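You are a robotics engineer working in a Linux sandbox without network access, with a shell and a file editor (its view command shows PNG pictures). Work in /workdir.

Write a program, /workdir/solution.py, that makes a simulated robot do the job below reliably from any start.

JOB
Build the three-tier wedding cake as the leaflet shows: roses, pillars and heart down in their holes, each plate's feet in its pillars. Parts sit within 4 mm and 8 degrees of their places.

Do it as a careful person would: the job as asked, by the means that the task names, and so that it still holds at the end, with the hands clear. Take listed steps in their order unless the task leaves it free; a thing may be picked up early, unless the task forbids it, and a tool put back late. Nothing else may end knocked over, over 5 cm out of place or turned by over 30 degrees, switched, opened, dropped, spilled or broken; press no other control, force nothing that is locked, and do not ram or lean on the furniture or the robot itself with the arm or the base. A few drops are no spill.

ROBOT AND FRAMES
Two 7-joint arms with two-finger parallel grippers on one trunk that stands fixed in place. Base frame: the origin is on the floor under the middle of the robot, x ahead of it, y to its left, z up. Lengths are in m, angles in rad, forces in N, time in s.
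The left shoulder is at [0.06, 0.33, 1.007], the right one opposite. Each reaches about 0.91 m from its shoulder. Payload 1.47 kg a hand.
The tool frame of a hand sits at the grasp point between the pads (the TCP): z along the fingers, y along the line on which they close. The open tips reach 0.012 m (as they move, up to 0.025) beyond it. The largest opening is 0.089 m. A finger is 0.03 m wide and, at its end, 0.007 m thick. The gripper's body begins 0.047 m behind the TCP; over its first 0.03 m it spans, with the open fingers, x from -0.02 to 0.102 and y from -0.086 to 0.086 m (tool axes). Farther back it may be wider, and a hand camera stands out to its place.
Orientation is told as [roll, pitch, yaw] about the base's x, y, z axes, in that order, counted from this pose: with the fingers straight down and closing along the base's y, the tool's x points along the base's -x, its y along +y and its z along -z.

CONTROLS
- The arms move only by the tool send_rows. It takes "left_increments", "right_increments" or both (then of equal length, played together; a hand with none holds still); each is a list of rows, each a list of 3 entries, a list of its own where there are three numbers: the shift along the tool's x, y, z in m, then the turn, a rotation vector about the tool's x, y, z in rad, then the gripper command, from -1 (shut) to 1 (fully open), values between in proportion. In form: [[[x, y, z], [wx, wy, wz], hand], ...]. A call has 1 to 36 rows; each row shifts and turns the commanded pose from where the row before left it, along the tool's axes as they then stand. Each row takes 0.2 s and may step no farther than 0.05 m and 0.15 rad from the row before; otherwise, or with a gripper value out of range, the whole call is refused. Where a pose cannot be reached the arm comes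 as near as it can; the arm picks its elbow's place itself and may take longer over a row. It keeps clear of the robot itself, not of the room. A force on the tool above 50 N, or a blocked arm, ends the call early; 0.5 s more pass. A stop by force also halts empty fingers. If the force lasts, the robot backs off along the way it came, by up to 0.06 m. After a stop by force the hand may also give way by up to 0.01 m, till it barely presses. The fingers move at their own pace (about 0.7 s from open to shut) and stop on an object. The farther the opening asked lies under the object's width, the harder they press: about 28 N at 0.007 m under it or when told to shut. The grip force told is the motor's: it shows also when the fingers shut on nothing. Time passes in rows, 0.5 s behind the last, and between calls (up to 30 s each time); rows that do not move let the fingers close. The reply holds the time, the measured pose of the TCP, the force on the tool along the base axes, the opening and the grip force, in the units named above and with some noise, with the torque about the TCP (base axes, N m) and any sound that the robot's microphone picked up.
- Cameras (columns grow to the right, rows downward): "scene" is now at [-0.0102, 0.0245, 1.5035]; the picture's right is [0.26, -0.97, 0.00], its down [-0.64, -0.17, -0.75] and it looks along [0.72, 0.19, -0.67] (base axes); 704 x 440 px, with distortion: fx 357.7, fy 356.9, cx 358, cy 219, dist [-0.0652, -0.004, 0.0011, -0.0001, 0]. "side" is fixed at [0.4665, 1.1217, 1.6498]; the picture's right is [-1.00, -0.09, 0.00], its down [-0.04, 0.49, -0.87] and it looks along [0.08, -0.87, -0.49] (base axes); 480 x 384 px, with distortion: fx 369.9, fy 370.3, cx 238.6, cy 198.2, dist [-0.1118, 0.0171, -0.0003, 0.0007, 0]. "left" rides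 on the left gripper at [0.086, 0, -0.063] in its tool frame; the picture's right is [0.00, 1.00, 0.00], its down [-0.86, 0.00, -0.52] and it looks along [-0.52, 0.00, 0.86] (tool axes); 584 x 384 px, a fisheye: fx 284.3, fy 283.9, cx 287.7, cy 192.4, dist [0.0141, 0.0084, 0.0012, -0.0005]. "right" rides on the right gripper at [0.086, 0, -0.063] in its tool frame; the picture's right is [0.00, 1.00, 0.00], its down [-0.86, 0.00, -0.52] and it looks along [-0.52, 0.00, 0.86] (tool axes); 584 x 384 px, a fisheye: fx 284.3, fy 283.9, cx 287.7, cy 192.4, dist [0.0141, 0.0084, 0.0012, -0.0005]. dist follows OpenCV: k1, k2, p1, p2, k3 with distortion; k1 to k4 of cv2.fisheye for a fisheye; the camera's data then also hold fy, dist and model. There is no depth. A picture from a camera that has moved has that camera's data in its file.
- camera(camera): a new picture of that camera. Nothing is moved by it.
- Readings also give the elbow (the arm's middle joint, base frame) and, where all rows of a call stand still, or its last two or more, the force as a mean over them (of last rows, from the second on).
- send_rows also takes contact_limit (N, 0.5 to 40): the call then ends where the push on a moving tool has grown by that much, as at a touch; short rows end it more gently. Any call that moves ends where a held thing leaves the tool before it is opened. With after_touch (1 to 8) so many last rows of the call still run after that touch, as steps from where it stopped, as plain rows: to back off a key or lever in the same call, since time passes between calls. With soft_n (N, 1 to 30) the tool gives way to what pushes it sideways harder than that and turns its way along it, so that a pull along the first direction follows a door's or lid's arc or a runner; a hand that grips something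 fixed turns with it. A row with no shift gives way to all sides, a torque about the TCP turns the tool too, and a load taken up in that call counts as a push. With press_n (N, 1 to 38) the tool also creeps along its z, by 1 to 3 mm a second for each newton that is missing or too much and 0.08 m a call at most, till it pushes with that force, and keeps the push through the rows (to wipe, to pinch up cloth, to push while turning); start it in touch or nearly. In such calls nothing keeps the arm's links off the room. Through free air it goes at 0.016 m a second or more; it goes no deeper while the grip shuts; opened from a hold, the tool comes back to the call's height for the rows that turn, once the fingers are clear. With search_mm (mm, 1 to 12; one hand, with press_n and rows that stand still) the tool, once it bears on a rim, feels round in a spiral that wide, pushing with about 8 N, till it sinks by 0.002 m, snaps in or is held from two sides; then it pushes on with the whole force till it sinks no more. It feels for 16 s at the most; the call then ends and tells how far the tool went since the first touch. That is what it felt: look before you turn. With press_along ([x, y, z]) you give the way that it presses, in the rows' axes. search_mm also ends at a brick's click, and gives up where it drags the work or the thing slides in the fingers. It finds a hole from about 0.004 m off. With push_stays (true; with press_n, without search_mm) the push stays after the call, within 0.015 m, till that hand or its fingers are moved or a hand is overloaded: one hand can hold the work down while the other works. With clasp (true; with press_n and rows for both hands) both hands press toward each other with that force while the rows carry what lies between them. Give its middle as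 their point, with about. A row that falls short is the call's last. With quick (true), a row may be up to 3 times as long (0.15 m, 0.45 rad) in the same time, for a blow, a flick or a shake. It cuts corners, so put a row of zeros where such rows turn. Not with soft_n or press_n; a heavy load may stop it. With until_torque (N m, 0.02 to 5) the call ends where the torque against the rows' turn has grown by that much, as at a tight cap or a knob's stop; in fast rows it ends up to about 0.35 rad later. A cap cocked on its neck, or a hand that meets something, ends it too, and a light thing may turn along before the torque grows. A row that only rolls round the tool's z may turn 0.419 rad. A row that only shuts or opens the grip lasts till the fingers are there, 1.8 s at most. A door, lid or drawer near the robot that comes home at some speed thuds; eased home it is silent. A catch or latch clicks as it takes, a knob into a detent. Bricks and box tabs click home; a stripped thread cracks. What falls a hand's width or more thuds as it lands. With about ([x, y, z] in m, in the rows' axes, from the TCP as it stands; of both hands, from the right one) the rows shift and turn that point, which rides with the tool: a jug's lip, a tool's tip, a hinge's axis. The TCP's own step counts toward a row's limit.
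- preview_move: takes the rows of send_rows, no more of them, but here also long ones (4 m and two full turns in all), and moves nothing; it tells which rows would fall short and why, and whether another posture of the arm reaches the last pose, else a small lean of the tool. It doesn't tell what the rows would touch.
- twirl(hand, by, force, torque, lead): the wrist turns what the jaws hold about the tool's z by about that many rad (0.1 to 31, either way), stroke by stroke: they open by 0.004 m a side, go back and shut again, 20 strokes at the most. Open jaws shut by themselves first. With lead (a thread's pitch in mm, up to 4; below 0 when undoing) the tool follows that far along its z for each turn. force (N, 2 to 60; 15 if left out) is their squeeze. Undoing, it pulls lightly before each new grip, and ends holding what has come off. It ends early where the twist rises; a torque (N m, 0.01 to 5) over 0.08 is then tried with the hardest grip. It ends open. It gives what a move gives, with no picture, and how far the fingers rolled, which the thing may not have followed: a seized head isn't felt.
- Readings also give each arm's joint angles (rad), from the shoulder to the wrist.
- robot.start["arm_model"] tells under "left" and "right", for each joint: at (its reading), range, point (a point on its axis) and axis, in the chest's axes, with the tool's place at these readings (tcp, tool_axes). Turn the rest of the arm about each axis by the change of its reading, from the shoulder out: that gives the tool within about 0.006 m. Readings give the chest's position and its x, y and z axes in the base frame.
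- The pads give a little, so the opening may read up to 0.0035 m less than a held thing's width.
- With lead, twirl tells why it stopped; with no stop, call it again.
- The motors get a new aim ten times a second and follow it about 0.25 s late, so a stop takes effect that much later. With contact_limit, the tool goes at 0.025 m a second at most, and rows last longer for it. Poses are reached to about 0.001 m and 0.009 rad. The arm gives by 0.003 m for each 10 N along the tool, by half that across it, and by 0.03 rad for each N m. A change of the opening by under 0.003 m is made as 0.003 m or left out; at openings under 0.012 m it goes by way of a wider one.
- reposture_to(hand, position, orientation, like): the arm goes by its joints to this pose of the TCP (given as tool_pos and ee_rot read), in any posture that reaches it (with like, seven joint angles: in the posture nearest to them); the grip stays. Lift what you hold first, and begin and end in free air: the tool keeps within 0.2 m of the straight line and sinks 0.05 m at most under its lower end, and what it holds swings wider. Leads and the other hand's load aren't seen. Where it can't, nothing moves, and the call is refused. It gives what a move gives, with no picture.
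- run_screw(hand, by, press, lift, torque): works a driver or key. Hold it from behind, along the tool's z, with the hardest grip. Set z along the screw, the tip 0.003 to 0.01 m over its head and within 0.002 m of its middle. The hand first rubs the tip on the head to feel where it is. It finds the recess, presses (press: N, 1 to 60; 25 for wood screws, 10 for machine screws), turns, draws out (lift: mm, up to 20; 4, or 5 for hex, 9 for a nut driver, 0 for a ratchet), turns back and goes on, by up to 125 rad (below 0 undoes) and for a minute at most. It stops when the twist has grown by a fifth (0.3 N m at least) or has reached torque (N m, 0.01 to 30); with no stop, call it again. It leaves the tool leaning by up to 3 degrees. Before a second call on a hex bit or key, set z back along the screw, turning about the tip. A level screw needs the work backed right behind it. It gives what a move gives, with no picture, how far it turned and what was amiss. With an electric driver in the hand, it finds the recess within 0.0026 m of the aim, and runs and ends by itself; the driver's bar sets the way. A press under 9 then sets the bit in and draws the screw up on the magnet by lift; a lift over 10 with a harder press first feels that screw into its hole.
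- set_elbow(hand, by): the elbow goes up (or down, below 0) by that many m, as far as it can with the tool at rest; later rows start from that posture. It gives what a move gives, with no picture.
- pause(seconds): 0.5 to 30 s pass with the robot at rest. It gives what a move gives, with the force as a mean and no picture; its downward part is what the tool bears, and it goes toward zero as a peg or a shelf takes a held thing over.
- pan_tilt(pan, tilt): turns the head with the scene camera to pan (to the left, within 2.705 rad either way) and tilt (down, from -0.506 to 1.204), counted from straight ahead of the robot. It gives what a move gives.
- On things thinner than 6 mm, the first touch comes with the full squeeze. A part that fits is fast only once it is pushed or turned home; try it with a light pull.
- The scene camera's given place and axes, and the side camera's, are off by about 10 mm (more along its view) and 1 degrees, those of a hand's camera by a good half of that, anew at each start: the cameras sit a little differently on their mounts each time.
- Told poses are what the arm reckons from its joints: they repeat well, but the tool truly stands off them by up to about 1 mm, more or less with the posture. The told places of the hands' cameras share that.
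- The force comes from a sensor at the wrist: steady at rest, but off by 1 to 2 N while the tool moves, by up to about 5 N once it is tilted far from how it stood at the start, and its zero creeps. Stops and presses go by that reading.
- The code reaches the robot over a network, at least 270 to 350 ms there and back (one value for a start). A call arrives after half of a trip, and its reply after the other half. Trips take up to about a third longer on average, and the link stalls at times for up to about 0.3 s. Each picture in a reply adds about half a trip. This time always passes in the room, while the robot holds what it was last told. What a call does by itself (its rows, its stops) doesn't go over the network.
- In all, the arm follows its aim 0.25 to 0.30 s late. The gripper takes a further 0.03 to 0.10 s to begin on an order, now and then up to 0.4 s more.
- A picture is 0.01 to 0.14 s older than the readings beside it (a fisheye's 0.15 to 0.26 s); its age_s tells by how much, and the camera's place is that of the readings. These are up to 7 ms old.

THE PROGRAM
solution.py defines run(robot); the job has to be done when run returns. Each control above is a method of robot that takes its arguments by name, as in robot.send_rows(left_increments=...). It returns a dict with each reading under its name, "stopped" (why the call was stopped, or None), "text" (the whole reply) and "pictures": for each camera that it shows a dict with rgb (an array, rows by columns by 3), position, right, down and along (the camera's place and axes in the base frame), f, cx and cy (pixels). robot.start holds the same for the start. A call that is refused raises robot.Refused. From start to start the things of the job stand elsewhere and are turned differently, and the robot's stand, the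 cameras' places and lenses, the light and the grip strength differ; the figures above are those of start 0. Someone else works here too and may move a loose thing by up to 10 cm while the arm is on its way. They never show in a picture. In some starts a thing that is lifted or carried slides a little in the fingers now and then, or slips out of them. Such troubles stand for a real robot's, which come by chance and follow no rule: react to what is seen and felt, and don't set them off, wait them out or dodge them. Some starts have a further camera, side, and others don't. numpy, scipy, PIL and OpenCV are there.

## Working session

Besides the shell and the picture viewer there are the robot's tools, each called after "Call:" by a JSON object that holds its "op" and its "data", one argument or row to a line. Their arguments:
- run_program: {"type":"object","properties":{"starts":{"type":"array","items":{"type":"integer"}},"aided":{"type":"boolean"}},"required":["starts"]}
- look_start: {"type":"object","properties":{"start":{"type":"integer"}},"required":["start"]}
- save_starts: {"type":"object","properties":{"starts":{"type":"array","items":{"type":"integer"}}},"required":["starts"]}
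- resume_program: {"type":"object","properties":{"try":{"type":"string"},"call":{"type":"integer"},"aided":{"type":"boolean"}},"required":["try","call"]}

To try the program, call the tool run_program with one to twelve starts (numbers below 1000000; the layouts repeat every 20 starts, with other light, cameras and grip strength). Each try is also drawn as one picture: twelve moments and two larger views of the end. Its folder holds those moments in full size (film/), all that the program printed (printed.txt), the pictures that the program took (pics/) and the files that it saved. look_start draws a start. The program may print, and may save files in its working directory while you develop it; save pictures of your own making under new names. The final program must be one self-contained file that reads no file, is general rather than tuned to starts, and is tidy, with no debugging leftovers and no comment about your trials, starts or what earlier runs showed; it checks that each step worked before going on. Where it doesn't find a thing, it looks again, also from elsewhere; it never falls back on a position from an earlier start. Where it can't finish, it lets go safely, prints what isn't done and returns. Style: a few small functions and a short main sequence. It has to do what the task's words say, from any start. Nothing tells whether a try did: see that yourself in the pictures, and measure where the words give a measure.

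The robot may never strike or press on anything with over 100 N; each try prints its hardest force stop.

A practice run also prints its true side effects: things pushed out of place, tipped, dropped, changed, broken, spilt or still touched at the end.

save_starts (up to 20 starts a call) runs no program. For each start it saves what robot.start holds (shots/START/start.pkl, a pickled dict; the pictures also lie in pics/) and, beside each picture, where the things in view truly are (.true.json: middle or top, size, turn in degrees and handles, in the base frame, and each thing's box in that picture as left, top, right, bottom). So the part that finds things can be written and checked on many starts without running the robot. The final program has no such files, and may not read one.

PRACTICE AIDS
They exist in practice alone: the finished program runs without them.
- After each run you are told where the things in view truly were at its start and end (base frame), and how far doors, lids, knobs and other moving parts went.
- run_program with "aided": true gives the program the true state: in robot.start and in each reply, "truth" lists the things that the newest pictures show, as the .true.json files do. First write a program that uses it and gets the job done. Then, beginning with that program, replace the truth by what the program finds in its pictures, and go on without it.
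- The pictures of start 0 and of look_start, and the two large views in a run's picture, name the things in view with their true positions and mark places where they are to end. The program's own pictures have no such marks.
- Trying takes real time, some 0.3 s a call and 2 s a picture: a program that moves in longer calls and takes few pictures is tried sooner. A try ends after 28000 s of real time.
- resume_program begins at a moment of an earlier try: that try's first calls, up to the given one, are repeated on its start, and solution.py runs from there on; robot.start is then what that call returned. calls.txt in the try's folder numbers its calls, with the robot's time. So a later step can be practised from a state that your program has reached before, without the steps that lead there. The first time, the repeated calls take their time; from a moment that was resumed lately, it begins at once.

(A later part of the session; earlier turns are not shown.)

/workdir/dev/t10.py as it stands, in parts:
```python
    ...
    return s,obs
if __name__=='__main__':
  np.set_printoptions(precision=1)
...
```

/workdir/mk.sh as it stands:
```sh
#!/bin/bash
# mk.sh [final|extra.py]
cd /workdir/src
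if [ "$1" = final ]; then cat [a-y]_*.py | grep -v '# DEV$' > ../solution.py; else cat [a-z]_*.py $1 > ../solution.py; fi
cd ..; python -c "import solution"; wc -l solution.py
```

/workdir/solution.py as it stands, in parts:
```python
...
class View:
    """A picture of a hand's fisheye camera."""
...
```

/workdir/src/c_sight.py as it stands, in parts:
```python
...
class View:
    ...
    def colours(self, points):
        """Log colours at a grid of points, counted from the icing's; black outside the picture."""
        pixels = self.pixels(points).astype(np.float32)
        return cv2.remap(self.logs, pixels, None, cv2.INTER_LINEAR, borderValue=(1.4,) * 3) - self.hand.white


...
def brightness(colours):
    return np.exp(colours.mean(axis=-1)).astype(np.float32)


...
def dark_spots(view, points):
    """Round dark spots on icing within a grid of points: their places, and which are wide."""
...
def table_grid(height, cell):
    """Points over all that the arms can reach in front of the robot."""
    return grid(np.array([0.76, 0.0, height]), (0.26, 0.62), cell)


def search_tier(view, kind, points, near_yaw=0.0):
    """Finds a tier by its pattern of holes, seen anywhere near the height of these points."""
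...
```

```bash
cd /workdir; cat src/c_sight.py
```

```text
# ---------------------------------------------------------------- sight

class View:
    """A picture of a hand's fisheye camera."""

    def __init__(self, picture, hand):
        self.picture, self.hand, self.tool = picture, hand, hand.pose
        self.logs = np.log(picture["rgb"].astype(np.float32) + 4)
        self.told = Rotation.from_matrix(np.c_[picture["right"], picture["down"], picture["along"]]).as_matrix()

    def camera(self, mount=None):
        mount = self.hand.mount if mount is None else mount
        return self.hand.offset + self.picture["position"] + self.told @ mount[:3], self.told @ turned(mount[3:])

    def pixels(self, points, mount=None):
        origin, axes = self.camera(mount)
        local, picture = (points - origin) @ axes, self.picture
        aside = np.hypot(local[..., 0], local[..., 1]) + 1e-9
        angle = np.arctan2(aside, local[..., 2])
        scale = angle * np.polyval(picture["dist"][::-1] + [1.0], angle ** 2) / aside
        return local[..., :2] * scale[..., None] * [picture["f"], picture["fy"]] + [picture["cx"], picture["cy"]]

    def colours(self, points):
        """Log colours at a grid of points, counted from the icing's; black outside the picture."""
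        pixels = self.pixels(points).astype(np.float32)
        return cv2.remap(self.logs, pixels, None, cv2.INTER_LINEAR, borderValue=(1.4,) * 3) - self.hand.white


def grid(centre, half, cell, axes=np.eye(3)):
    """Points of a rectangle in the plane of the first two axes."""
    u, v = (np.arange(-int(h / cell), int(h / cell) + 1) * cell for h in np.broadcast_to(half, 2))
    return centre + u[:, None, None] * axes[:, 0] + v[None, :, None] * axes[:, 1]


def brightness(colours):
    return np.exp(colours.mean(axis=-1)).astype(np.float32)


def likeness(colours, name):
    """From 0 to 1: how much each point has the named colour."""
    red, gold, light = colours[..., 0] - colours[..., 1], colours[..., 1] - colours[..., 2], colours[..., 1]
    limits = {"red": [(red - 0.7) / 0.2],
              "pink": [(red - 0.2) / 0.2, (0.8 - red) / 0.1, (0.05 - gold) / 0.1, (-0.85 - light) / 0.2],
              "petal": [(red - 0.2) / 0.25, (0.1 - gold) / 0.1],
              "gold": [(gold - 0.32) / 0.2],
              "white": [(light + 0.4) / 0.7, (0.1 - gold) / 0.06, (0.1 - red) / 0.06]}[name]
    return np.clip(np.min(limits, axis=0) + 0.5, 0, 1).astype(np.float32)


def ring_mean(image, inner, outer, cell):
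    """At each point, the image's mean over a ring around it."""
    reach = int(outer / cell) + 1
    radius = np.hypot(*np.mgrid[-reach:reach + 1, -reach:reach + 1]) * cell
    kernel = np.clip(np.minimum(outer - radius, radius - inner if inner else cell) / cell + 0.5, 0, 1)
    return cv2.filter2D(image, -1, kernel / kernel.sum())


def peak(score, points):
    """The highest score and its place."""
    index = np.unravel_index(score.argmax(), score.shape)
    return score[index], points[index]


def dark_spots(view, points):
    """Round dark spots on icing within a grid of points: their places, and which are wide."""
    cell = norm(points[1, 0] - points[0, 0])
    image = brightness(view.colours(points))
    kernel = np.ones((int(0.02 / cell) | 1,) * 2)
    ground = cv2.morphologyEx(cv2.GaussianBlur(image, (0, 0), 0.0005 / cell), cv2.MORPH_CLOSE, kernel)
    excess = 0.78 - image / ground
    count, labels, stats, _ = cv2.connectedComponentsWithStats((excess > 0).astype(np.uint8))
    places, wide = [], []
    for label in range(1, count):
        left, top, width, height, area = stats[label]
        window = np.s_[top:top + height, left:left + width]
        diameter = 2 * cell * np.sqrt(area / np.pi)
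        if (0.004 < diameter < 0.02 and 0.6 < width / height < 1.6 and area > 0.62 * width * height
                and ground[window].min() > 0.45 * np.percentile(ground, 95)):
            weight = np.minimum(excess[window], 0.15) * (labels[window] == label)
            places.append(np.tensordot(weight, points[window], 2) / weight.sum())
            wide.append(diameter > 0.0108)
    return np.reshape(places, (-1, 3)), np.array(wide, bool)


def table_grid(height, cell):
    """Points over all that the arms can reach in front of the robot."""
    return grid(np.array([0.76, 0.0, height]), (0.26, 0.62), cell)


def search_tier(view, kind, points, near_yaw=0.0):
    """Finds a tier by its pattern of holes, seen anywhere near the height of these points."""
    places, wide = dark_spots(view, points)
    spots = places[:, 0] + 1j * places[:, 1]
    holes, wide_holes = Tier(kind, np.zeros(3), 0.0).holes()
    model = holes[:, 0] + 1j * holes[:, 1]
    best = 5, None, None
    for first, second in permutations(spots[wide], 2):
        factor = (second - first) / (model[-1] - model[-2])
        centre = first - factor * model[-2]
        if 0.87 < abs(factor) < 1.15:
            hits = (abs(centre + factor * model[:, None] - spots).min(axis=1) < 0.004).sum()
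            best = max(best, (hits, centre, factor), key=lambda item: item[0])
    _, centre, factor = best
    if centre is None:
        return None
    origin = view.camera()[0]
    seen = np.array([centre.real, centre.imag, points[0, 0, 2]])
    return Tier(kind, origin + (seen - origin) / abs(factor), nearest_turn(np.angle(factor), np.pi / 2, near_yaw))


def sight_holes(view, tier, within=0.006):
    """The tier's holes that show near where they are expected: (view, number, pixel) for each."""
    places, wide = dark_spots(view, grid(tier.at, tier.kind.cake + within, 0.0004, tier.axes))
    sightings = []
    for number, (hole, is_wide) in enumerate(zip(*tier.holes())):
        away = norm(places - hole, axis=1) + (wide != is_wide)
        if len(away) and away.min() < within:
            sightings.append((view, number, view.pixels(places[away.argmin()])))
    return sightings


def shifted(tier, change):
    """A copy of the tier, shifted and turned by six numbers."""
    copy = Tier(tier.kind, tier.at + change[:3], 0.0)
    copy.axes = turned(change[3:]) @ tier.axes
    return copy


def misfit(tier, sightings, mount=None):
    holes = tier.holes()[0]
    return np.concatenate([view.pixels(holes[number], mount) - pixel for view, number, pixel in sightings])


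def fit_tier(tier, sightings, freedom):
    """The tier's pose that fits the sightings; `freedom` is how unsure each of the six numbers is."""
    def errors(change):
        return np.r_[misfit(shifted(tier, change * freedom), sightings) / 0.4, change]

    return shifted(tier, least_squares(errors, np.zeros(6), loss="soft_l1").x * freedom)


def sight_fingertips(view):
    """The pixel of the middle of the shut fingers' front edge, seen against icing, and its place."""
    place, axes = view.tool
    tip, cell = place + axes @ [FINGER_HALF_WIDTH, 0, tip_length(0)], 0.0002
    points = grid(tip, (0.012, 0.006), cell, axes[:, [1, 2, 0]])
    image = brightness(view.colours(points))
    dark = np.clip((np.percentile(image, 85) - image) / np.ptp(np.percentile(image, [15, 85])) * 2 - 0.5, 0, 1)
    across = dark[:, :12].mean(axis=1)
    middle = np.average(np.arange(len(across)), weights=across)
    length = dark[np.add.outer([-22, 14], np.arange(9)).ravel() + int(middle)].mean(axis=0).sum()
    return view.pixels(points[0, 0] + cell * (middle * axes[:, 1] + (length - 0.5) * axes[:, 2])), tip


def fit_mount(hand, tier, sightings, fingertips=None):
    """Fits the camera's mounting together with the pose of the level tier that it saw."""
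    def errors(x):
        holes = misfit(shifted(tier, np.r_[x[6:9], 0, 0, x[9]]), sightings, x[:6])
        if fingertips is None:
            return holes
        view, pixel, tip = fingertips
        return np.r_[holes, np.tile(view.pixels(tip, x[:6]) - pixel, 40)]

    fit = least_squares(errors, np.r_[hand.mount, np.zeros(4)], loss="soft_l1", x_scale=0.001)
    hand.mount = fit.x[:6]
    log(hand.name, "mount", hand.mount * 1e3, "n", len(sightings), "rms", np.sqrt(np.mean(fit.fun ** 2)))  # DEV
    return shifted(tier, np.r_[fit.x[6:9], 0, 0, fit.x[9]])


def mark_height(kind):
    """The height at which a peg is looked for."""
    return kind.height * (1.0 if kind.colour == "white" else 0.75 if kind is HEART else 0.6)


def peg_score(view, kind, points):
    """Up to 1: how well a standing peg of this kind shows at each point."""
    cell, radius = norm(points[1, 0] - points[0, 0]), kind.radius
    image = likeness(view.colours(points), kind.colour)
    if kind is HEART:
        return ring_mean(image, 0, 0.004, cell)
    if kind.colour == "white":
        dark = ring_mean(image, 0, 0.006, cell) + ring_mean(image, radius + 0.001, radius + 0.004, cell)
        return ring_mean(image, 0.0075, radius - 0.001, cell) - dark / 2
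    return ring_mean(image, 0, 0.85 * radius, cell) - ring_mean(image, 1.25 * radius, 1.7 * radius, cell)


def search_pegs(views, kind, seat, count, taken):
    """Up to `count` standing pegs that two views agree on, away from the (place, radius) pairs taken."""
    points = table_grid(seat + mark_height(kind), 0.0015)
    score = np.sort([peg_score(view, kind, points) for view in views], axis=0)[-2]
    found = []
    for _ in range(count):
        for place, radius in taken + [(peg.at, 0.02) for peg in found]:
            score[norm(points[..., :2] - place[:2], axis=-1) < radius + 0.01] = 0
        value, place = peak(score, points)
        log("search", kind.name, value, place)  # DEV
        if value > 0.35:
            found.append(Peg(kind, np.r_[place[:2], seat]))
    return found


def socket_score(view, points):
    """How well the edge of a pillar's socket shows at each point."""
    cell, image = norm(points[1, 0] - points[0, 0]), np.maximum(view.colours(points).mean(axis=-1), -0.7)
    return ring_mean(image, 0.0072, 0.0095, cell) - ring_mean(image, 0.005, 0.0068, cell)


def centre_peg(view, kind, near):
    """The exact place and yaw of a peg seen from above, or None if it doesn't stand there."""
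    height, cell = mark_height(kind), 0.0002
    points = grid(near + height * UP, kind.radius + 0.016, cell)
    away = norm(points[..., :2] - near[:2], axis=-1)
    if kind.colour == "white":
        value, place = peak(socket_score(view, points) * (away < 0.012), points)
        log("socket", value, (place - height * UP - near) * 1e3)  # DEV
        return (place - height * UP, 0.0) if value > 0.12 else None
    image = likeness(view.colours(points), "gold" if kind.colour == "gold" else "petal")
    outlines = cv2.findContours((cv2.blur(image, (5, 5)) > 0.5).astype(np.uint8),
                                cv2.RETR_EXTERNAL, cv2.CHAIN_APPROX_SIMPLE)[0]
    mask = np.zeros(image.shape, np.uint8)
    cv2.drawContours(mask, sorted(outlines, key=cv2.contourArea)[-1:], -1, 1, cv2.FILLED)
    spots = points[mask > 0] - height * UP
    share = len(spots) * cell ** 2 / (np.pi * kind.radius ** 2)
    log("blob", kind.name, share, (spots.mean(axis=0) - near) * 1e3 if len(spots) else "")  # DEV
    if kind is HEART:
        return centre_heart(spots) if 0.12 < share < 0.45 else None
    return (spots.mean(axis=0) - kind.radius * ROSE_BULGE, 0.0) if 0.55 < share < 1.25 else None


ROSE_BULGE = np.array([0.0, 0.1, 0.0])  # a bloom's outline is lopsided by this share of its radius


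def centre_heart(spots):
    """The heart's place and the way it faces, from the points of its two lobes."""
    lobes = spots[norm(spots - spots.mean(axis=0), axis=1) > 0.012]
    middle = lobes.mean(axis=0)
    wide = np.linalg.svd(lobes - middle, full_matrices=False)[2][0]
    middle += wide * np.percentile((lobes - middle) @ wide, [2, 98]).mean()
    return middle, nearest_turn(bearing(wide) + np.pi / 2, np.pi)


def search_top_tier(views, height, others):
    """Finds the top tier: a single hole with nothing but icing around it."""
    for view in views:
        places, wide = dark_spots(view, table_grid(height, 0.001))
        for place in places[~wide]:
            points = grid(place, 0.036, 0.001)
            around = abs(norm(points - place, axis=-1) - 0.023) < 0.013
            if (likeness(view.colours(points), "white")[around] > 0.3).mean() > 0.97 and all(
                    norm((place - other.at)[:2]) > other.kind.cake + 0.02 for other in others):
                return place
    return None


def garland_yaw(view, tier):
    """A tier's yaw from the eight swags of its garland: the one nearest to the yaw known so far."""
    origin = tier.axes.T @ (view.camera()[0] - tier.at)
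    angles = bearing(origin) + radians(np.arange(-45, 45, 0.5))
    depths = np.arange(0.005, 0.034, 0.0003)
    around = np.array([level(angle) for angle in angles]) * (tier.kind.cake + 0.001)
    colours = view.colours(tier.at + (around[:, None] - depths[:, None] * UP) @ tier.axes.T)
    gold = np.clip(colours[..., 1] - colours[..., 2] - 0.1, 0, None) ** 2 + 1e-9
    sag = gold @ depths / gold.sum(axis=1)
    wave = np.mean(-(sag - np.polyval(np.polyfit(angles, sag, 0), angles)) * np.exp(8j * angles))
    log("garland", abs(wave), np.degrees(np.angle(wave) / 8))  # DEV
    return tier.yaw + (np.angle(wave) / 8 if abs(wave) > 0.0015 else 0.0)
```

```bash
cd /workdir; cat src/d_work.py src/e_tier.py src/z_dev.py
```

```text
# ---------------------------------------------------------------- survey

def overview(hand):
    """Three pictures of the hand's half of the table."""
    views = []
    for x, y, heading in ((0.60, 0.42, 0), (0.58, 0.29, 0), (0.57, 0.15, -10)):
        hand.reposture(np.array([x, y * hand.side, USUAL_WORK_HEIGHT + 0.15]),
                       aim(radians(heading) * hand.side, radians(57)))
        views.append(hand.look())
    return views


def calibrate(hand, views):
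    """Learns how the hand's camera is mounted from the bottom tier's holes and the fingertips."""
    scene = hand.scene
    points = table_grid(USUAL_WORK_HEIGHT, 0.001)
    found = (search_tier(view, BOTTOM, points) for view in views[::-1])
    tier = scene.tiers.get(BOTTOM) or next(filter(None, found), None)
    if tier is None:
        raise Trouble("the bottom tier was not found")
    scene.tiers[BOTTOM], scene.mat = tier, tier.at[2] - BOTTOM.height
    heading = hand.heading_to(tier.at)
    poses = [facing(tier.at, aim(heading, radians(tilt), radians(roll) * hand.side), distance, up, aside * hand.side)
             for tilt, roll, distance, up, aside in ((55, 0, 0.27, 8, 28), (60, 35, 0.23, 8, 0), (60, -35, 0.23, 8, 0),
                                                     (75, 0, 0.26, 0, 0), (55, 0, 0.27, 8, -28))]
    poses.append(facing(tier.at - 0.035 * tier.axes[:, 0], aim(tier.yaw, radians(60)), 0.19, up=-8))
    hand.reposture(*poses[0])
    for pose in poses:
        hand.move(pose)
        views = views + [hand.look()]
    hand.white = np.median(views[-1].colours(grid(tier.at + 0.03 * tier.axes[:, 0], 0.03, 0.002)), axis=(0, 1))
    seen = [(view, search_tier(view, BOTTOM, grid(tier.at, 0.14, 0.001), tier.yaw)) for view in views]
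    sightings = [s for view, rough in seen if rough for s in sight_holes(view, rough)]
    if len(sightings) < 25:
        raise Trouble(f"the {hand.name} camera could not be calibrated")
    tier = fit_mount(hand, tier, sightings)
    sightings = [s for view in views for s in sight_holes(view, tier, 0.003)]
    fingertips = sight_fingertips(views[-1])
    log("tips px", fingertips[0] - views[-1].pixels(fingertips[1]), tier.at)  # DEV
    return fit_mount(hand, tier, sightings, (views[-1], *fingertips))


def survey(hands, scene):
    """Calibrates both cameras and finds every part."""
    for hand in hands:
        hand.set_gap(0.0)
        hand.reposture(np.array([0.6, 0.42 * hand.side, USUAL_WORK_HEIGHT + 0.15]), aim(0.0, radians(57)))
    views = []
    for hand in hands:
        own = overview(hand)
        bottom = calibrate(hand, own)
        if views:
            hand.offset = scene.tiers[BOTTOM].at - bottom.at
            hand.goal = hand.goal[0] + hand.offset, hand.goal[1]
        else:
            scene.tiers[BOTTOM], scene.mat = bottom, bottom.at[2] - BOTTOM.height
        log(hand.name, "bottom", bottom.at, np.degrees(bottom.yaw), "offset", hand.offset * 1e3)  # DEV
        views += own
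        hand.move(hand.raised(0.04), (hand.rest_pose()[0] + 0.02 * UP, hand.rest_pose()[1]))
    find_parts(views, scene)


def find_parts(views, scene):
    bottom, riser_top = scene.tiers[BOTTOM], scene.mat + RISER_HEIGHT
    points = table_grid(riser_top + MIDDLE.height, 0.001)
    middle = next(filter(None, (search_tier(view, MIDDLE, points, bottom.yaw) for view in views)), None)
    top = search_top_tier(views, riser_top + TOP.height, [bottom, middle]) if middle else None
    if top is None:
        raise Trouble("the upper tiers were not found")
    scene.tiers[MIDDLE] = Tier(MIDDLE, np.r_[middle.at[:2], riser_top + MIDDLE.height], middle.yaw)
    scene.tiers[TOP] = Tier(TOP, top, bottom.yaw)
    scene.stands += [(*tier.at[:2], 0.035, riser_top) for tier in (middle, scene.tiers[TOP])]
    log("tiers", middle.at, middle.yaw, top)  # DEV
    seat = scene.mat + HOLDER_HEIGHT
    for kind in (RED, PINK, YELLOW, HEART, LONG, SHORT):
        taken = [(t.at, t.kind.cake) for t in scene.tiers.values()] + [(p.at, p.kind.radius) for p in scene.pegs]
        scene.pegs += search_pegs(views, kind, seat, kind.count, taken)
    scene.stands += [(*peg.at[:2], 0.038, seat) for peg in scene.pegs]


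# ---------------------------------------------------------------- pegs

PEG_AHEAD = 0.011  # a peg is held this far ahead of the TCP, at the fingers' lowest corner
Grip = namedtuple("Grip", "hand pick put")


def peg_pose(kind, seat, axes):
    return seat + kind.grip * UP - PEG_AHEAD * level(bearing(axes[:, 2])), axes


def peg_gap(kind):
    return 2 * kind.radius + 0.011


def best_axes(hand, peg, seat, tilt, headings):
    """Cost and tool axes of the roomiest reachable way to hold a peg at a seat, or None."""
    options = []
    for heading in headings:
        axes = aim(heading, tilt)
        gaps = hand.gaps(peg_pose(peg.kind, seat, axes), peg_gap(peg.kind), peg)
        if gaps.min() > 0.001:
            options.append((np.clip(0.008 - gaps, 0, None).max(initial=0, where=gaps > 0.0032) * 100
                            + abs(heading - hand.heading_to(seat)), axes))
    options.sort(key=lambda option: option[0])
    return next((o for o in options[:4] if hand.arm.posture(*peg_pose(peg.kind, seat, o[1])) is not None), None)


def plan_grip(hands, peg, hole, yaw):
    """Chooses the hand and the tool's axes for taking a peg and for putting it in."""
    def headings(hand, seat, facing_yaw):
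        return [facing_yaw] if peg.kind is HEART else hand.heading_to(seat) + radians(np.arange(-42, 43, 6))

    for hand in sorted(hands, key=lambda h: norm(peg.at - h.arm.shoulder)):
        for tilt in radians((75, 68, 82) if peg.kind is HEART else (57, 52, 62, 47)):
            pick = best_axes(hand, peg, peg.at, tilt, headings(hand, peg.at, peg.yaw))
            put = pick and best_axes(hand, peg, hole, tilt, headings(hand, hole, yaw))
            if put:
                log("plan", hand.name, np.degrees([tilt, bearing(pick[1][:, 2]), bearing(put[1][:, 2])]), pick[0], put[0])  # DEV
                return Grip(hand, pick[1], put[1])
    raise Trouble(f"no hand can bring the {peg.kind.name} to its hole")


def above(hand, kind, seat, axes):
    """The pose with the camera straight over a peg and the fingers clear of it."""
    camera = axes @ (CAMERA_AT + [-0.86 * hand.mount[1] - 0.52 * hand.mount[2], hand.mount[0], 0])
    return seat + (kind.height + 0.038) * UP - camera * [1, 1, 0], axes


def take_peg(hand, peg, axes):
    """Looks at the peg from above, grips it and draws it out. Returns its seat in the tool frame."""
    kind = peg.kind
    hand.opening = peg_gap(kind)
    hand.travel(above(hand, kind, peg.at, axes), step=0.045)
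    found = centre_peg(hand.look(), kind, peg.at)
    if found is None:
        raise Trouble(f"the {kind.name} is not where it was")
    peg.at, peg.yaw = found
    axes = axes if kind is not HEART else turned((peg.yaw - bearing(axes[:, 2])) * UP) @ axes
    place, _ = peg_pose(kind, peg.at, axes)
    hand.move((np.r_[place[:2], hand.goal[0][2] - 0.005], axes), (place, axes), step=0.012)
    hand.set_gap(0.0)
    seat = hand.axes.T @ (peg.at - hand.place) * [1, 0, 1]
    if abs(hand.gap - 2 * kind.radius) > 0.006:
        raise Trouble(f"the {kind.name} was not gripped")
    hand.look()  # DEV
    hand.load = peg
    hand.load_points = seat + box_points((-0.008, 0.008), (-0.008, 0.008), (-kind.pin, 0.0)) @ axes
    hand.move(hand.raised(kind.pin + 0.012), step=0.01)
    return seat


def refresh_tier(hand, tier):
    """Corrects the tier's place by the holes that show, and with it the pegs that stand on it."""
    sightings = sight_holes(hand.look(), tier)
    if sightings:
        fitted = fit_tier(tier, sightings, np.array([0.005, 0.005, 0.0005, 1e-4, 1e-4, 0.01]))
        log("refresh", len(sightings), (fitted.at - tier.at) * 1e3, np.degrees(fitted.yaw), misfit(fitted, sightings).round(1))  # DEV
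        return fitted
    log("refresh: no holes")  # DEV
    return tier


def probe_offsets(heading):
    """Places to try around a hole, nearest first."""
    yield np.zeros(3)
    for radius, angles in ((0.002, (0, 180, 60, 240, 120, 300)), (0.004, (0, 180, 30, 210, 330, 150, 60, 240, 300, 120, 90, 270))):
        for angle in angles:
            yield radius * level(heading + radians(angle))


def insert_peg(hand, kind, seated):
    """Lowers the held peg until it is home, feeling around where it meets the rim."""
    place, axes = seated
    for offset in probe_offsets(bearing(axes[:, 2])):
        over = place + offset + (kind.pin + 0.004) * UP, axes
        hand.move((np.r_[hand.goal[0][:2], max(over[0][2], hand.goal[0][2] - 0.001)], axes),
                  (np.r_[over[0][:2], max(over[0][2], hand.goal[0][2] - 0.001)], axes), over, step=0.02)
        hand.follow(between(over, (place + offset - 0.001 * UP, axes), 0.002, 1), contact_limit=2.5)
        short = hand.place[2] - place[2]
        log("probe", kind.name, offset * 1e3, "short", short * 1e3)  # DEV
        if abs(hand.gap - 2 * kind.radius) > 0.006:
            raise Trouble(f"the {kind.name} slipped out of the fingers")
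        if short < kind.pin / 2:
            return
    raise Trouble(f"the {kind.name} did not go into its hole")


def place_peg(hands, peg, tier, number):
    """Moves a peg into the tier's hole of this number and checks that it stands there."""
    kind, hole = peg.kind, tier.holes()[0][number]
    log("=== peg", kind.name, peg.at, "->", hole)  # DEV
    hand, pick, axes = plan_grip(hands, peg, hole, tier.yaw)
    for other in hands:
        if other is not hand:
            other.rest()
    seat = take_peg(hand, peg, pick)
    start = hole - axes @ seat - 0.075 * level(bearing(axes[:, 2]))
    rise = next(h for h in np.arange(kind.pin + 0.012, 0.3, 0.005)
                if min(hand.gaps((place + h * UP, axes), hand.gap).min() for place in
                       np.linspace(start, hole - axes @ seat, 6)) > 0.01)
    hand.travel((start + rise * UP, axes), step=0.025)
    hole = refresh_tier(hand, tier).holes()[0][number]
    insert_peg(hand, kind, (hole - axes @ seat, axes))
    hand.set_gap(peg_gap(kind))
    hand.load, hand.load_points = None, np.zeros((0, 3))
    peg.at = hole
    clear = above(hand, kind, hole, axes)
    hand.move((np.r_[hand.goal[0][:2], clear[0][2]], axes), clear, step=0.012)
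    found = centre_peg(hand.look(), kind, hole)
    if found is None or norm(found[0] - hole) > 0.005:
        raise Trouble(f"the {kind.name} does not stand in its hole")
    peg.placed = True


def fill_holes(hands, scene, tier, kinds):
    """Puts pegs into the holes given as {number: kind}, the holes farthest from the hand first."""
    def spare(kind):
        return min((p for p in scene.pegs if p.kind is kind and not p.placed),
                   key=lambda p: norm(p.at - tier.at), default=None)

    holes, first = tier.holes()[0], spare(next(iter(kinds.values())))
    shoulder = min((hand.arm.shoulder for hand in hands), key=lambda s: norm(s - first.at))
    for number in sorted(kinds, key=lambda n: -norm(holes[n] - shoulder)):
        peg = spare(kinds[number])
        if peg is None:
            raise Trouble(f"a {kinds[number].name} is missing")
        place_peg(hands, peg, tier, number)


# ---------------------------------------------------------------- tiers

BITE = 0.026  # the length of the fingers' inner edge that lies over the plate
SLANT = radians(42)  # between that edge and the plate's radius where it crosses the rim


def rim_pose(hand, rim, axes, gap, under=0.0):
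    """The pose with the lower finger's inner edge `under` a point of the plate's rim."""
    return rim - axes @ [-FINGER_HALF_WIDTH, hand.side * (under - gap / 2), tip_length(gap) - BITE], axes


def rim_approach(hand, tier, heading):
    """Poses and openings that bring the fingers over and under the plate's rim.

    The hand has to come in steeply to clear the table. It raises the rim on the lower finger,
    levels with the plate and swings in until the fingers cover the rim's whole width.
    """
    roll, inward = -hand.side * np.pi / 2, level(heading - hand.side * SLANT)
    rim = tier.at - tier.kind.height * UP - tier.kind.plate * inward
    span, lift = 1.4 * tier.kind.plate, 0.025
    tipped = turned(np.cross(UP, inward) * np.arcsin(lift / span))
    lifted = rim + span * (inward - tipped @ inward)
    outside = heading + hand.side * radians(13)
    steep = aim(outside, radians(57), roll)
    return [(rim_pose(hand, rim - 0.04 * steep[:, 2], steep, 0.025, 0.002), 0.025),
            (rim_pose(hand, rim, steep, 0.025, 0.002), 0.025),
            (rim_pose(hand, lifted, tipped @ aim(outside, radians(84), roll), 0.025), 0.025),
            (rim_pose(hand, lifted, tipped @ aim(outside, radians(84), roll), 0.013), 0.013),
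            (rim_pose(hand, lifted, tipped @ aim(heading, radians(85), roll), 0.013), 0.013)]


def plan_rim_grip(hand, tier):
    """The roomiest reachable heading for taking a tier by its rim."""
    options = []
    for heading in -hand.side * radians((30, 36, 24, 42, 48)):
        steps = rim_approach(hand, tier, heading)
        if all(hand.arm.posture(*pose) is not None for pose, _ in steps):
            options.append((min(hand.gaps(pose, gap, tier)[1:].min() for pose, gap in steps), heading))
            log("rim plan", options[-1], [round(hand.gaps(pose, gap, tier)[0], 4) for pose, gap in steps])  # DEV
    if not options:
        raise Trouble(f"the {tier.kind.name} is out of reach")
    return max(options, key=lambda option: min(option[0], 0.008))[1]


def watch(hand, target, distance=0.22):
    """Two pictures of a place from different sides, the nearer side first."""
    heading = hand.heading_to(target)
    poses = [facing(target, aim(heading + radians(side), radians(tilt)), distance, up=5)
             for side, tilt in ((-17, 66), (17, 66))]
    views = []
    for pose in sorted(poses, key=lambda pose: norm(pose[0] - hand.place)):
        hand.opening = 0.0
        hand.travel(pose)
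        views.append(hand.look())
    return views


def measure_tier(views, tier, unsure=0.01):
    """A tier's whole pose from two views of it."""
    tipping = 0.1 if tier.kind.pillars else 1e-4
    for within in (0.014, 0.004):
        sightings = [s for view in views for s in sight_holes(view, tier, within)]
        if len({id(view) for view, _, _ in sightings}) < len(views):
            raise Trouble(f"the {tier.kind.name} is not where it should be")
        tier = fit_tier(tier, sightings, np.array([unsure] * 3 + [tipping, tipping, tipping]))
    if not tier.kind.pillars:
        tier.axes = turned((np.mean([garland_yaw(view, tier) for view in views]) - tier.yaw) * UP) @ tier.axes
    log("measured", tier.kind.name, tier.at, np.degrees(turn_of(tier.axes)), len(sightings), abs(misfit(tier, sightings)).max())  # DEV
    return tier


def measure_sockets(views, below, height):
    """The middle of the four pillars' tops."""
    shifts, scores = grid(np.zeros(3), 0.016, 0.0003), []
    heights = height + np.arange(-0.003, 0.0031, 0.001)
    for rise in heights:
        scores.append(sum(socket_score(view, hole + rise * UP + shifts)
                          for view in views for hole in below.pillar_holes()) * (norm(shifts, axis=-1) < 0.006))
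    value, place = peak(np.array(scores), shifts + heights[:, None, None, None] * UP)
    log("sockets", value / 8, (place - height * UP) * 1e3)  # DEV
    return below.at + place


def take_tier(hand, tier):
    """Grips the tier by its plate's rim and lifts it level."""
    heading = plan_rim_grip(hand, tier)
    steps = rim_approach(hand, tier, heading)
    hand.opening = steps[0][1]
    hand.travel((steps[0][0][0] + 0.08 * UP, steps[0][0][1]))
    hand.move(steps[0][0], step=0.02)
    for pose, gap in steps[1:]:
        hand.opening = gap
        hand.move(pose, step=0.004, turn=0.04)
        hand.look()  # DEV
    hand.set_gap(0.0)
    axes = aim(heading, np.pi / 2, -hand.side * np.pi / 2)
    rim = tier.at - tier.kind.height * UP - tier.kind.plate * level(heading - hand.side * SLANT)
    place, _ = rim_pose(hand, rim, axes, PLATE_THICKNESS)
    hand.load = tier
    radius, height = tier.kind.plate, tier.kind.height
    outline = box_points((-radius, radius), (-radius, radius), (-height - FOOT_LENGTH, -height))
    hand.load_points = (tier.at - place + outline[norm(outline[:, :2], axis=1) < radius + 0.005]) @ axes
    hand.move((place + 0.05 * UP, axes), step=0.004, turn=0.04)
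    hand.look()  # DEV
    if not 0.002 < hand.gap < 0.0055:
        raise Trouble(f"the {tier.kind.name} is not held firmly")
    return axes.T @ (tier.at - place), axes.T @ tier.axes


def place_tier(hands, scene, tier, below, pillar):
    """Stands a tier on the pillars of the one below, watched by the other hand."""
    log("=== tier", tier.kind.name)  # DEV
    hand, helper = sorted(hands, key=lambda h: norm(tier.at - h.arm.shoulder))
    helper.rest()
    seen = measure_tier(watch(hand, tier.at), tier)
    tier.at, tier.axes = seen.at, turned(seen.yaw * UP)
    held_at, held_axes = take_tier(hand, tier)
    top = below.at + (pillar.height + tier.kind.height) * UP
    goal = measure_sockets(watch(helper, top + 0.01 * UP), below, pillar.height) + tier.kind.height * UP
    wanted = turned(below.yaw * UP)

    def pose_for(place):
        axes = wanted @ held_axes.T
        return place - axes @ held_at, axes

    hand.travel(pose_for(goal + 0.022 * UP), step=0.015, turn=0.05)
    for rise in (0.012, 0.009):
        guess = Tier(tier.kind, hand.goal[0] + hand.goal[1] @ held_at, 0.0)
        guess.axes = hand.goal[1] @ held_axes
        seen = measure_tier(watch(helper, top + 0.01 * UP), guess)
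        held_at, held_axes = hand.goal[1].T @ (seen.at - hand.goal[0]), hand.goal[1].T @ seen.axes
        hand.move(pose_for(goal + rise * UP), step=0.004, turn=0.02)
    hand.follow(between(hand.goal, pose_for(goal - 0.003 * UP), 0.001, 1), contact_limit=5)
    log("tier down", (hand.place - pose_for(goal)[0]) * 1e3)  # DEV
    hand.look()  # DEV
    hand.set_gap(0.014)
    hand.load, hand.load_points = None, np.zeros((0, 3))
    outward = (hand.place - goal) * [1, 1, 0]
    hand.move((hand.goal[0] + 0.05 * outward / norm(outward), hand.goal[1]), step=0.008)
    seen = measure_tier(watch(helper, top + 0.01 * UP), Tier(tier.kind, goal, below.yaw))
    log("tier error", (seen.at - goal) * 1e3)  # DEV
    tier.at, tier.axes = np.r_[seen.at[:2], top[2]], turned(seen.yaw * UP)
    if norm(seen.at - goal) > 0.003:
        raise Trouble(f"the {tier.kind.name} does not sit in its pillars")


# ---------------------------------------------------------------- the job

def build(hands, scene):
    survey(hands, scene)
    bottom, middle, top = (scene.tiers[kind] for kind in (BOTTOM, MIDDLE, TOP))
    fill_holes(hands, scene, bottom, {0: RED, 1: PINK, 2: PINK, 3: PINK, 4: PINK})
    fill_holes(hands, scene, bottom, dict.fromkeys(range(5, 9), LONG))
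    place_tier(hands, scene, middle, bottom, LONG)
    fill_holes(hands, scene, middle, dict.fromkeys(range(4), YELLOW))
    fill_holes(hands, scene, middle, dict.fromkeys(range(4, 8), SHORT))
    place_tier(hands, scene, top, middle, SHORT)
    fill_holes(hands, scene, top, {0: HEART})


def run(robot):
    scene = Scene()
    hands = [Hand(robot, name, scene) for name in ("left", "right")]
    try:
        build(hands, scene)
        print("The cake is built.")
    except (Trouble, robot.Refused) as trouble:
        print("The cake is not finished:", trouble)
        log("TROUBLE", trouble)  # DEV
        for hand in hands: hand.look()  # DEV
        robot.camera(camera="scene")  # DEV
        return  # DEV
    for hand in hands:
        hand.rest()


import pickle  # DEV
np.set_printoptions(precision=4, suppress=True, linewidth=220)  # DEV
KEPT = [0]  # DEV
def log(*a):  # DEV
    with open("log.txt", "a") as f: print(*[round(float(x), 4) if isinstance(x, (float, np.floating)) else x for x in a], file=f)  # DEV
def keep(hand, view):  # DEV
    KEPT[0] += 1; log("   picture", KEPT[0], hand.name)  # DEV
    pickle.dump(dict(picture=view.picture, name=hand.name, pose=hand.pose, gap=hand.gap, mount=hand.mount, offset=hand.offset, white=hand.white), open("v%03d.pkl" % KEPT[0], "wb"))  # DEV
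```

```bash
cd /workdir; ./mk.sh; ls runs | tail -20; ls dev
```

```text
1003 solution.py
002_start1
003_start18
004_start18
005_start18
006_start18
007_start18
008_start18
008_start4
009_start18
009_start4
010_start0
010_start11
010_start13
010_start2
010_start3
010_start6
010_start7
010_start9
base.py
cam.py
fix18l.npy
fix18r.npy
m.png
m2.png
mont.py
show.py
t1.py
t10.py
t11.py
t12.py
t13.py
t14.py
t15.py
t2.py
t3.py
t4.py
t5.py
t6.py
t7.py
t8.py
t9.py
```

Call:
{"op": "run_program", "data": {
  "starts": [0,2,3]
}}

```text
start 0: the program ran to its end; ended at 20 s after 13 calls; force stops 0; side effects: none; picture: runs/011_start0/film.png
truly, at the start (base frame, m): bottom cake tier middle [0.777, 0.056, 0.779], turned -90.0 degrees; pink sugar rose middle [0.626, -0.348, 0.762], turned -90.0 degrees; pink sugar rose middle [0.626, -0.288, 0.762], turned -90.0 degrees; pink sugar rose middle [0.626, -0.228, 0.762], turned -90.0 degrees; pink sugar rose middle [0.627, -0.168, 0.762], turned -90.0 degrees; large red sugar rose middle [0.627, -0.108, 0.765], turned -90.0 degrees; long pillar middle [0.683, 0.232, 0.783], turned -90.0 degrees; long pillar middle [0.683, 0.294, 0.783], turned -90.0 degrees; long pillar middle [0.683, 0.356, 0.783], turned -90.0 degrees; long pillar middle [0.683, 0.418, 0.783], turned -90.0 degrees; middle cake tier middle [0.823, 0.321, 0.79], turned -90.0 degrees; small yellow sugar rose middle [0.696, -0.348, 0.76], turned -90.0 degrees; small yellow sugar rose middle [0.696, -0.288, 0.76], turned -90.0 degrees; small yellow sugar rose middle [0.696, -0.228, 0.76], turned -90.0 degrees; small yellow sugar rose middle [0.697, -0.168, 0.76], turned -90.0 degrees; short pillar middle [0.618, 0.232, 0.773], turned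 -90.0 degrees
truly, at the end (base frame, m): bottom cake tier middle [0.777, 0.056, 0.779], turned -90.0 degrees; pink sugar rose middle [0.626, -0.348, 0.762], turned -90.0 degrees; pink sugar rose middle [0.626, -0.288, 0.762], turned -90.0 degrees; pink sugar rose middle [0.626, -0.228, 0.762], turned -90.0 degrees; pink sugar rose middle [0.627, -0.168, 0.762], turned -90.0 degrees; large red sugar rose middle [0.627, -0.108, 0.765], turned -90.0 degrees; long pillar middle [0.683, 0.232, 0.783], turned -90.0 degrees; long pillar middle [0.683, 0.294, 0.783], turned -90.0 degrees; long pillar middle [0.683, 0.356, 0.783], turned -90.0 degrees; long pillar middle [0.683, 0.418, 0.783], turned -90.0 degrees; middle cake tier middle [0.823, 0.321, 0.79], turned -90.0 degrees; small yellow sugar rose middle [0.696, -0.348, 0.76], turned -90.0 degrees; small yellow sugar rose middle [0.696, -0.288, 0.76], turned -90.0 degrees; small yellow sugar rose middle [0.696, -0.228, 0.76], turned -90.0 degrees; small yellow sugar rose middle [0.697, -0.168, 0.76], turned -90.0 degrees; short pillar middle [0.618, 0.232, 0.773], turned -90.0 degrees
The cake is not finished: the bottom tier was not found

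start 2: the program ran to its end; ended at 19 s after 13 calls; force stops 0; side effects: none; picture: runs/011_start2/film.png
truly, at the start (base frame, m): bottom cake tier middle [0.784, 0.051, 0.779], turned -88.0 degrees; pink sugar rose middle [0.645, -0.358, 0.762], turned -88.0 degrees; pink sugar rose middle [0.644, -0.298, 0.762], turned -88.0 degrees; pink sugar rose middle [0.642, -0.238, 0.762], turned -88.0 degrees; pink sugar rose middle [0.64, -0.178, 0.762], turned -88.0 degrees; large red sugar rose middle [0.639, -0.118, 0.765], turned -88.0 degrees; long pillar middle [0.684, 0.223, 0.783], turned -88.0 degrees; long pillar middle [0.682, 0.285, 0.783], turned -88.0 degrees; long pillar middle [0.68, 0.347, 0.783], turned -88.0 degrees; long pillar middle [0.679, 0.409, 0.783], turned -88.0 degrees; middle cake tier middle [0.821, 0.317, 0.79], turned -88.0 degrees; small yellow sugar rose middle [0.715, -0.356, 0.76], turned -88.0 degrees; small yellow sugar rose middle [0.714, -0.296, 0.76], turned -88.0 degrees; small yellow sugar rose middle [0.712, -0.236, 0.76], turned -88.0 degrees; small yellow sugar rose middle [0.71, -0.176, 0.76], turned -88.0 degrees; short pillar middle [0.619, 0.221, 0.773], turned -88.0 degrees
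truly, at the end (base frame, m): bottom cake tier middle [0.784, 0.051, 0.779], turned -88.0 degrees; pink sugar rose middle [0.645, -0.358, 0.762], turned -88.0 degrees; pink sugar rose middle [0.644, -0.298, 0.762], turned -88.0 degrees; pink sugar rose middle [0.642, -0.238, 0.762], turned -88.0 degrees; pink sugar rose middle [0.64, -0.178, 0.762], turned -88.0 degrees; large red sugar rose middle [0.639, -0.118, 0.765], turned -88.0 degrees; long pillar middle [0.684, 0.223, 0.783], turned -88.0 degrees; long pillar middle [0.682, 0.285, 0.783], turned -88.0 degrees; long pillar middle [0.68, 0.347, 0.783], turned -88.0 degrees; long pillar middle [0.679, 0.409, 0.783], turned -88.0 degrees; middle cake tier middle [0.821, 0.317, 0.79], turned -88.0 degrees; small yellow sugar rose middle [0.715, -0.356, 0.76], turned -88.0 degrees; small yellow sugar rose middle [0.714, -0.296, 0.76], turned -88.0 degrees; small yellow sugar rose middle [0.712, -0.236, 0.76], turned -88.0 degrees; small yellow sugar rose middle [0.71, -0.176, 0.76], turned -88.0 degrees; short pillar middle [0.619, 0.221, 0.773], turned -88.0 degrees
The cake is not finished: the bottom tier was not found

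start 3: the program ran to its end; ended at 20 s after 13 calls; force stops 0; side effects: none; picture: runs/011_start3/film.png
truly, at the start (base frame, m): bottom cake tier middle [0.776, 0.03, 0.779], turned -92.0 degrees; pink sugar rose middle [0.614, -0.37, 0.762], turned -92.0 degrees; pink sugar rose middle [0.615, -0.31, 0.762], turned -92.0 degrees; pink sugar rose middle [0.617, -0.25, 0.762], turned -92.0 degrees; pink sugar rose middle [0.619, -0.19, 0.762], turned -92.0 degrees; large red sugar rose middle [0.621, -0.13, 0.765], turned -92.0 degrees; long pillar middle [0.686, 0.208, 0.783], turned -92.0 degrees; long pillar middle [0.688, 0.27, 0.783], turned -92.0 degrees; long pillar middle [0.69, 0.332, 0.783], turned -92.0 degrees; long pillar middle [0.692, 0.394, 0.783], turned -92.0 degrees; middle cake tier middle [0.829, 0.294, 0.79], turned -92.0 degrees; small yellow sugar rose middle [0.684, -0.372, 0.76], turned -92.0 degrees; small yellow sugar rose middle [0.685, -0.312, 0.76], turned -92.0 degrees; small yellow sugar rose middle [0.687, -0.252, 0.76], turned -92.0 degrees; small yellow sugar rose middle [0.689, -0.192, 0.76], turned -92.0 degrees; short pillar middle [0.621, 0.21, 0.773], turned -92.0 degrees
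truly, at the end (base frame, m): bottom cake tier middle [0.776, 0.03, 0.779], turned -92.0 degrees; pink sugar rose middle [0.614, -0.37, 0.762], turned -92.0 degrees; pink sugar rose middle [0.615, -0.31, 0.762], turned -92.0 degrees; pink sugar rose middle [0.617, -0.25, 0.762], turned -92.0 degrees; pink sugar rose middle [0.619, -0.19, 0.762], turned -92.0 degrees; large red sugar rose middle [0.621, -0.13, 0.765], turned -92.0 degrees; long pillar middle [0.686, 0.208, 0.783], turned -92.0 degrees; long pillar middle [0.688, 0.27, 0.783], turned -92.0 degrees; long pillar middle [0.69, 0.332, 0.783], turned -92.0 degrees; long pillar middle [0.692, 0.394, 0.783], turned -92.0 degrees; middle cake tier middle [0.829, 0.294, 0.79], turned -92.0 degrees; small yellow sugar rose middle [0.684, -0.372, 0.76], turned -92.0 degrees; small yellow sugar rose middle [0.685, -0.312, 0.76], turned -92.0 degrees; small yellow sugar rose middle [0.687, -0.252, 0.76], turned -92.0 degrees; small yellow sugar rose middle [0.689, -0.192, 0.76], turned -92.0 degrees; short pillar middle [0.621, 0.21, 0.773], turned -92.0 degrees
The cake is not finished: the bottom tier was not found
```

```bash
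cd /workdir; cat > dev/off.py <<'EOF'
import sys, pickle, glob, types, numpy as np, cv2
sys.path.insert(0, '/workdir')
import solution as S
S.log = lambda *a: print(*[round(float(x), 4) if isinstance(x, (float, np.floating)) else x for x in a])
def load(run, n):
    d = pickle.load(open(f'/workdir/runs/{run}/v{n:03d}.pkl', 'rb'))
    h = types.SimpleNamespace(pose=d['pose'], mount=d['mount'], offset=d['offset'], white=d['white'], name=d['name'], gap=d['gap'], side=1 if d['name']=='left' else -1)
    return S.View(d['picture'], h)
def mont(ims, cols=3, out='/workdir/dev/m.png', scale=1.0, labels=None):
    ims = [np.ascontiguousarray(i if i.ndim == 3 else np.dstack([i]*3)).astype(np.uint8) for i in ims]
    if scale != 1: ims = [cv2.resize(i, None, fx=scale, fy=scale, interpolation=cv2.INTER_AREA if scale < 1 else cv2.INTER_CUBIC) for i in ims]
    H, W = max(i.shape[0] for i in ims), max(i.shape[1] for i in ims)
    rows = -(-len(ims) // cols)
    M = np.zeros((rows * H, cols * W, 3), np.uint8)
    for k, i in enumerate(ims):
        i = i.copy()
        if labels is not None: cv2.putText(i, str(labels[k]), (4, 16), cv2.FONT_HERSHEY_SIMPLEX, 0.55, (0, 0, 255), 2)
        M[k // cols * H:k // cols * H + i.shape[0], k % cols * W:k % cols * W + i.shape[1]] = i
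    cv2.imwrite(out, M[..., ::-1])
if __name__ == '__main__':
    run = sys.argv[1]; ns = []
    for a in sys.argv[2].split(','):
        ns += list(range(int(a.split('-')[0]), int(a.split('-')[-1]) + 1))
    cols = int(sys.argv[3]) if len(sys.argv) > 3 else 3
    scale = float(sys.argv[4]) if len(sys.argv) > 4 else 1.0
    mont([load(run, n).picture['rgb'] for n in ns], cols, scale=scale, labels=ns)
EOF
cat runs/011_start0/log.txt; python dev/off.py 011_start0 1-3
```

```text
left rows 1 at [0.3413 0.6148 1.0454] err [-0.4  0.3  0. ] q [-0.95 -0.27  0.14  2.09  0.04  1.32  2.32] F [-0.1 -0.1 -0.1] gap 0.0 t 1.6 
left reposture [0.5994 0.4199 0.9699] q [-0.51  0.07  0.13  2.52 -0.7  -0.51  0.4 ]
right rows 1 at [ 0.4343 -0.1594  1.0478] err [ 0.  -0.1 -0.1] q [ 1.5  -0.4  -0.89  2.04 -0.32  1.38 -2.43] F [0.1 0.1 0.1] gap 0.0 t 6.5 
right reposture [ 0.6003 -0.4196  0.9702] q [-0.37  0.07 -0.03  2.51 -0.74 -0.51  0.45]
left reposture [0.5994 0.4203 0.9702] q [-0.51  0.07  0.13  2.52 -0.7  -0.51  0.4 ]
   picture 1 left
left reposture [0.58   0.2895 0.9695] q [-0.18 -0.04  0.37  2.66  0.32 -0.49 -0.16]
   picture 2 left
left reposture [0.5703 0.1508 0.9696] q [ 0.49  0.05  0.08  2.54  0.73 -0.52 -0.44]
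   picture 3 left
TROUBLE the bottom tier was not found
   picture 4 left
   picture 5 right
```

View /workdir/dev/m.png

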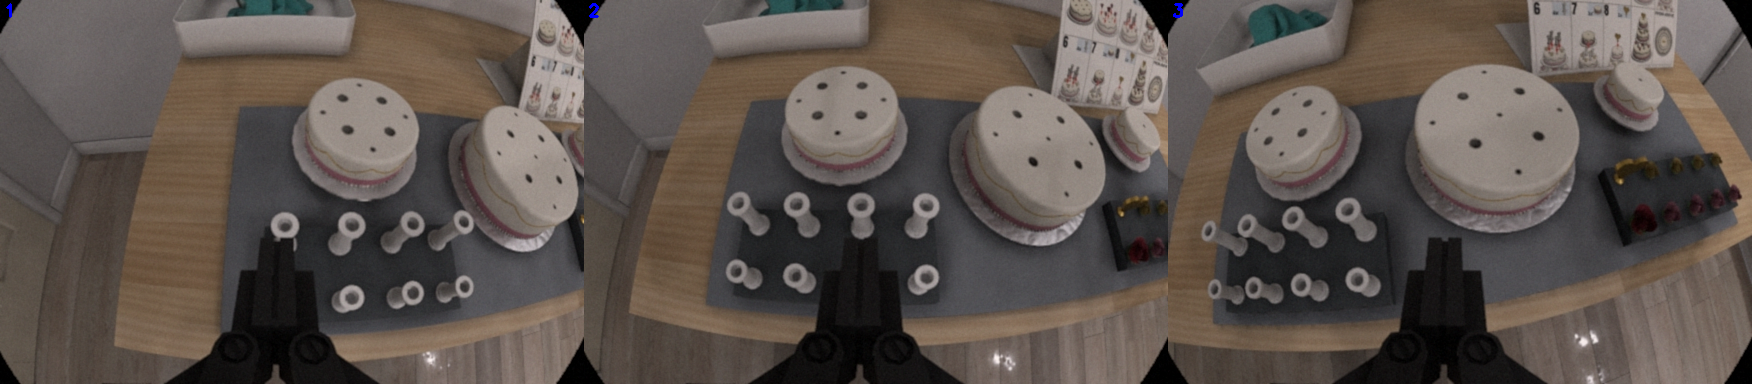

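```bash
cd /workdir; cat > dev/u1.py <<'EOF'
from off import *
v = load('011_start0', 3)
pts = S.table_grid(0.82, 0.001)
print(S.dark_spots(v, pts))
print(type(v.picture['dist']), v.picture.keys())
im = S.brightness(v.colours(pts)); print(im.shape, im.max())
mont([im / im.max() * 255], 1)
EOF
cd dev; python u1.py
```

```text
(array([[ 0.6249,  0.2199,  0.82  ],
       [ 0.6318,  0.2555,  0.82  ],
       [ 0.6863,  0.2283,  0.82  ],
       [ 0.6868,  0.2659,  0.82  ],
       [ 0.6984,  0.0658,  0.82  ],
       [ 0.7348,  0.0376,  0.82  ],
       [ 0.7397,  0.1006,  0.82  ],
       [ 0.7601,  0.0116,  0.82  ],
       [ 0.7647,  0.2837,  0.82  ],
       [ 0.7694,  0.069 ,  0.82  ],
       [ 0.7723,  0.2603,  0.82  ],
       [ 0.773 ,  0.1411,  0.82  ],
       [ 0.7886, -0.0371,  0.82  ],
       [ 0.7931,  0.0433,  0.82  ],
       [ 0.7958,  0.2781,  0.82  ],
       [ 0.8006,  0.1032,  0.82  ],
       [ 0.805 ,  0.2544,  0.82  ],
       [ 0.8146,  0.0153,  0.82  ],
       [ 0.826 ,  0.0749,  0.82  ],
       [ 0.8286,  0.0044,  0.82  ],
       [ 0.8599,  0.0235,  0.82  ],
       [ 0.876 , -0.0089,  0.82  ]]), array([False, False,  True, False, False,  True,  True, False, False, False, False, False, False, False, False,  True, False, False, False, False, False, False]))
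<class 'numpy.ndarray'> dict_keys(['position', 'right', 'down', 'along', 'f', 'cx', 'cy', 'fy', 'dist', 'model', 'age_s', 'rgb'])
(521, 1241) 242.88568
```

```bash
cd /workdir; sed -i 's|np.polyval(picture\["dist"\]\[::-1\] + \[1.0\], angle \*\* 2)|np.polyval(np.r_[picture["dist"][::-1], 1.0], angle ** 2)|' src/c_sight.py; ./mk.sh; cat > dev/u1.py <<'EOF'
from off import *
for r in (0,2,3):
  for n in (1,2,3):
    v = load(f'011_start{r}', n)
    pts = S.table_grid(0.82, 0.001)
    for k in (S.BOTTOM, S.MIDDLE):
        t = S.search_tier(v, k, pts)
        print(r, n, k.name, None if t is None else (t.at, np.degrees(t.yaw)))
EOF
cd dev; time python u1.py
```

```text
1003 solution.py
0 1 bottom tier (array([0.7739, 0.0608, 0.822 ]), np.float64(0.2849973369590717))
0 1 middle tier (array([0.8201, 0.3268, 0.8262]), np.float64(0.06828926550050912))
0 2 bottom tier (array([0.7745, 0.0615, 0.8221]), np.float64(0.2019777403208431))
0 2 middle tier (array([0.8195, 0.3281, 0.8273]), np.float64(-0.0967262649233985))
0 3 bottom tier (array([0.7752, 0.0631, 0.8251]), np.float64(-0.07149273713049102))
0 3 middle tier (array([0.821 , 0.3286, 0.8296]), np.float64(-0.07991075909043074))
2 1 bottom tier (array([0.7876, 0.0533, 0.8153]), np.float64(1.740990716903096))
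2 1 middle tier (array([0.8245, 0.3191, 0.8166]), np.float64(1.7715020668834411))
2 2 bottom tier (array([0.7877, 0.0529, 0.8151]), np.float64(1.6886362265004258))
2 2 middle tier (array([0.8255, 0.3191, 0.8154]), np.float64(1.8451635197351228))
2 3 bottom tier (array([0.7875, 0.0522, 0.8148]), np.float64(1.711783709008916))
2 3 middle tier (array([0.8247, 0.3181, 0.8161]), np.float64(1.7570268719268287))
3 1 bottom tier (array([0.7764, 0.0318, 0.8177]), np.float64(-2.25201596650168))
3 1 middle tier (array([0.8309, 0.2949, 0.823 ]), np.float64(-2.072068015725656))
3 2 bottom tier (array([0.7773, 0.0331, 0.8201]), np.float64(-2.1022470323082665))
3 2 middle tier (array([0.8317, 0.2952, 0.8249]), np.float64(-2.132598341384863))
3 3 bottom tier (array([0.7789, 0.0316, 0.8225]), np.float64(-2.1369868263145286))
3 3 middle tier (array([0.8318, 0.2935, 0.8286]), np.float64(-1.7774915150921538))
real	0m2.728s
user	0m2.776s
sys	0m0.231s
```

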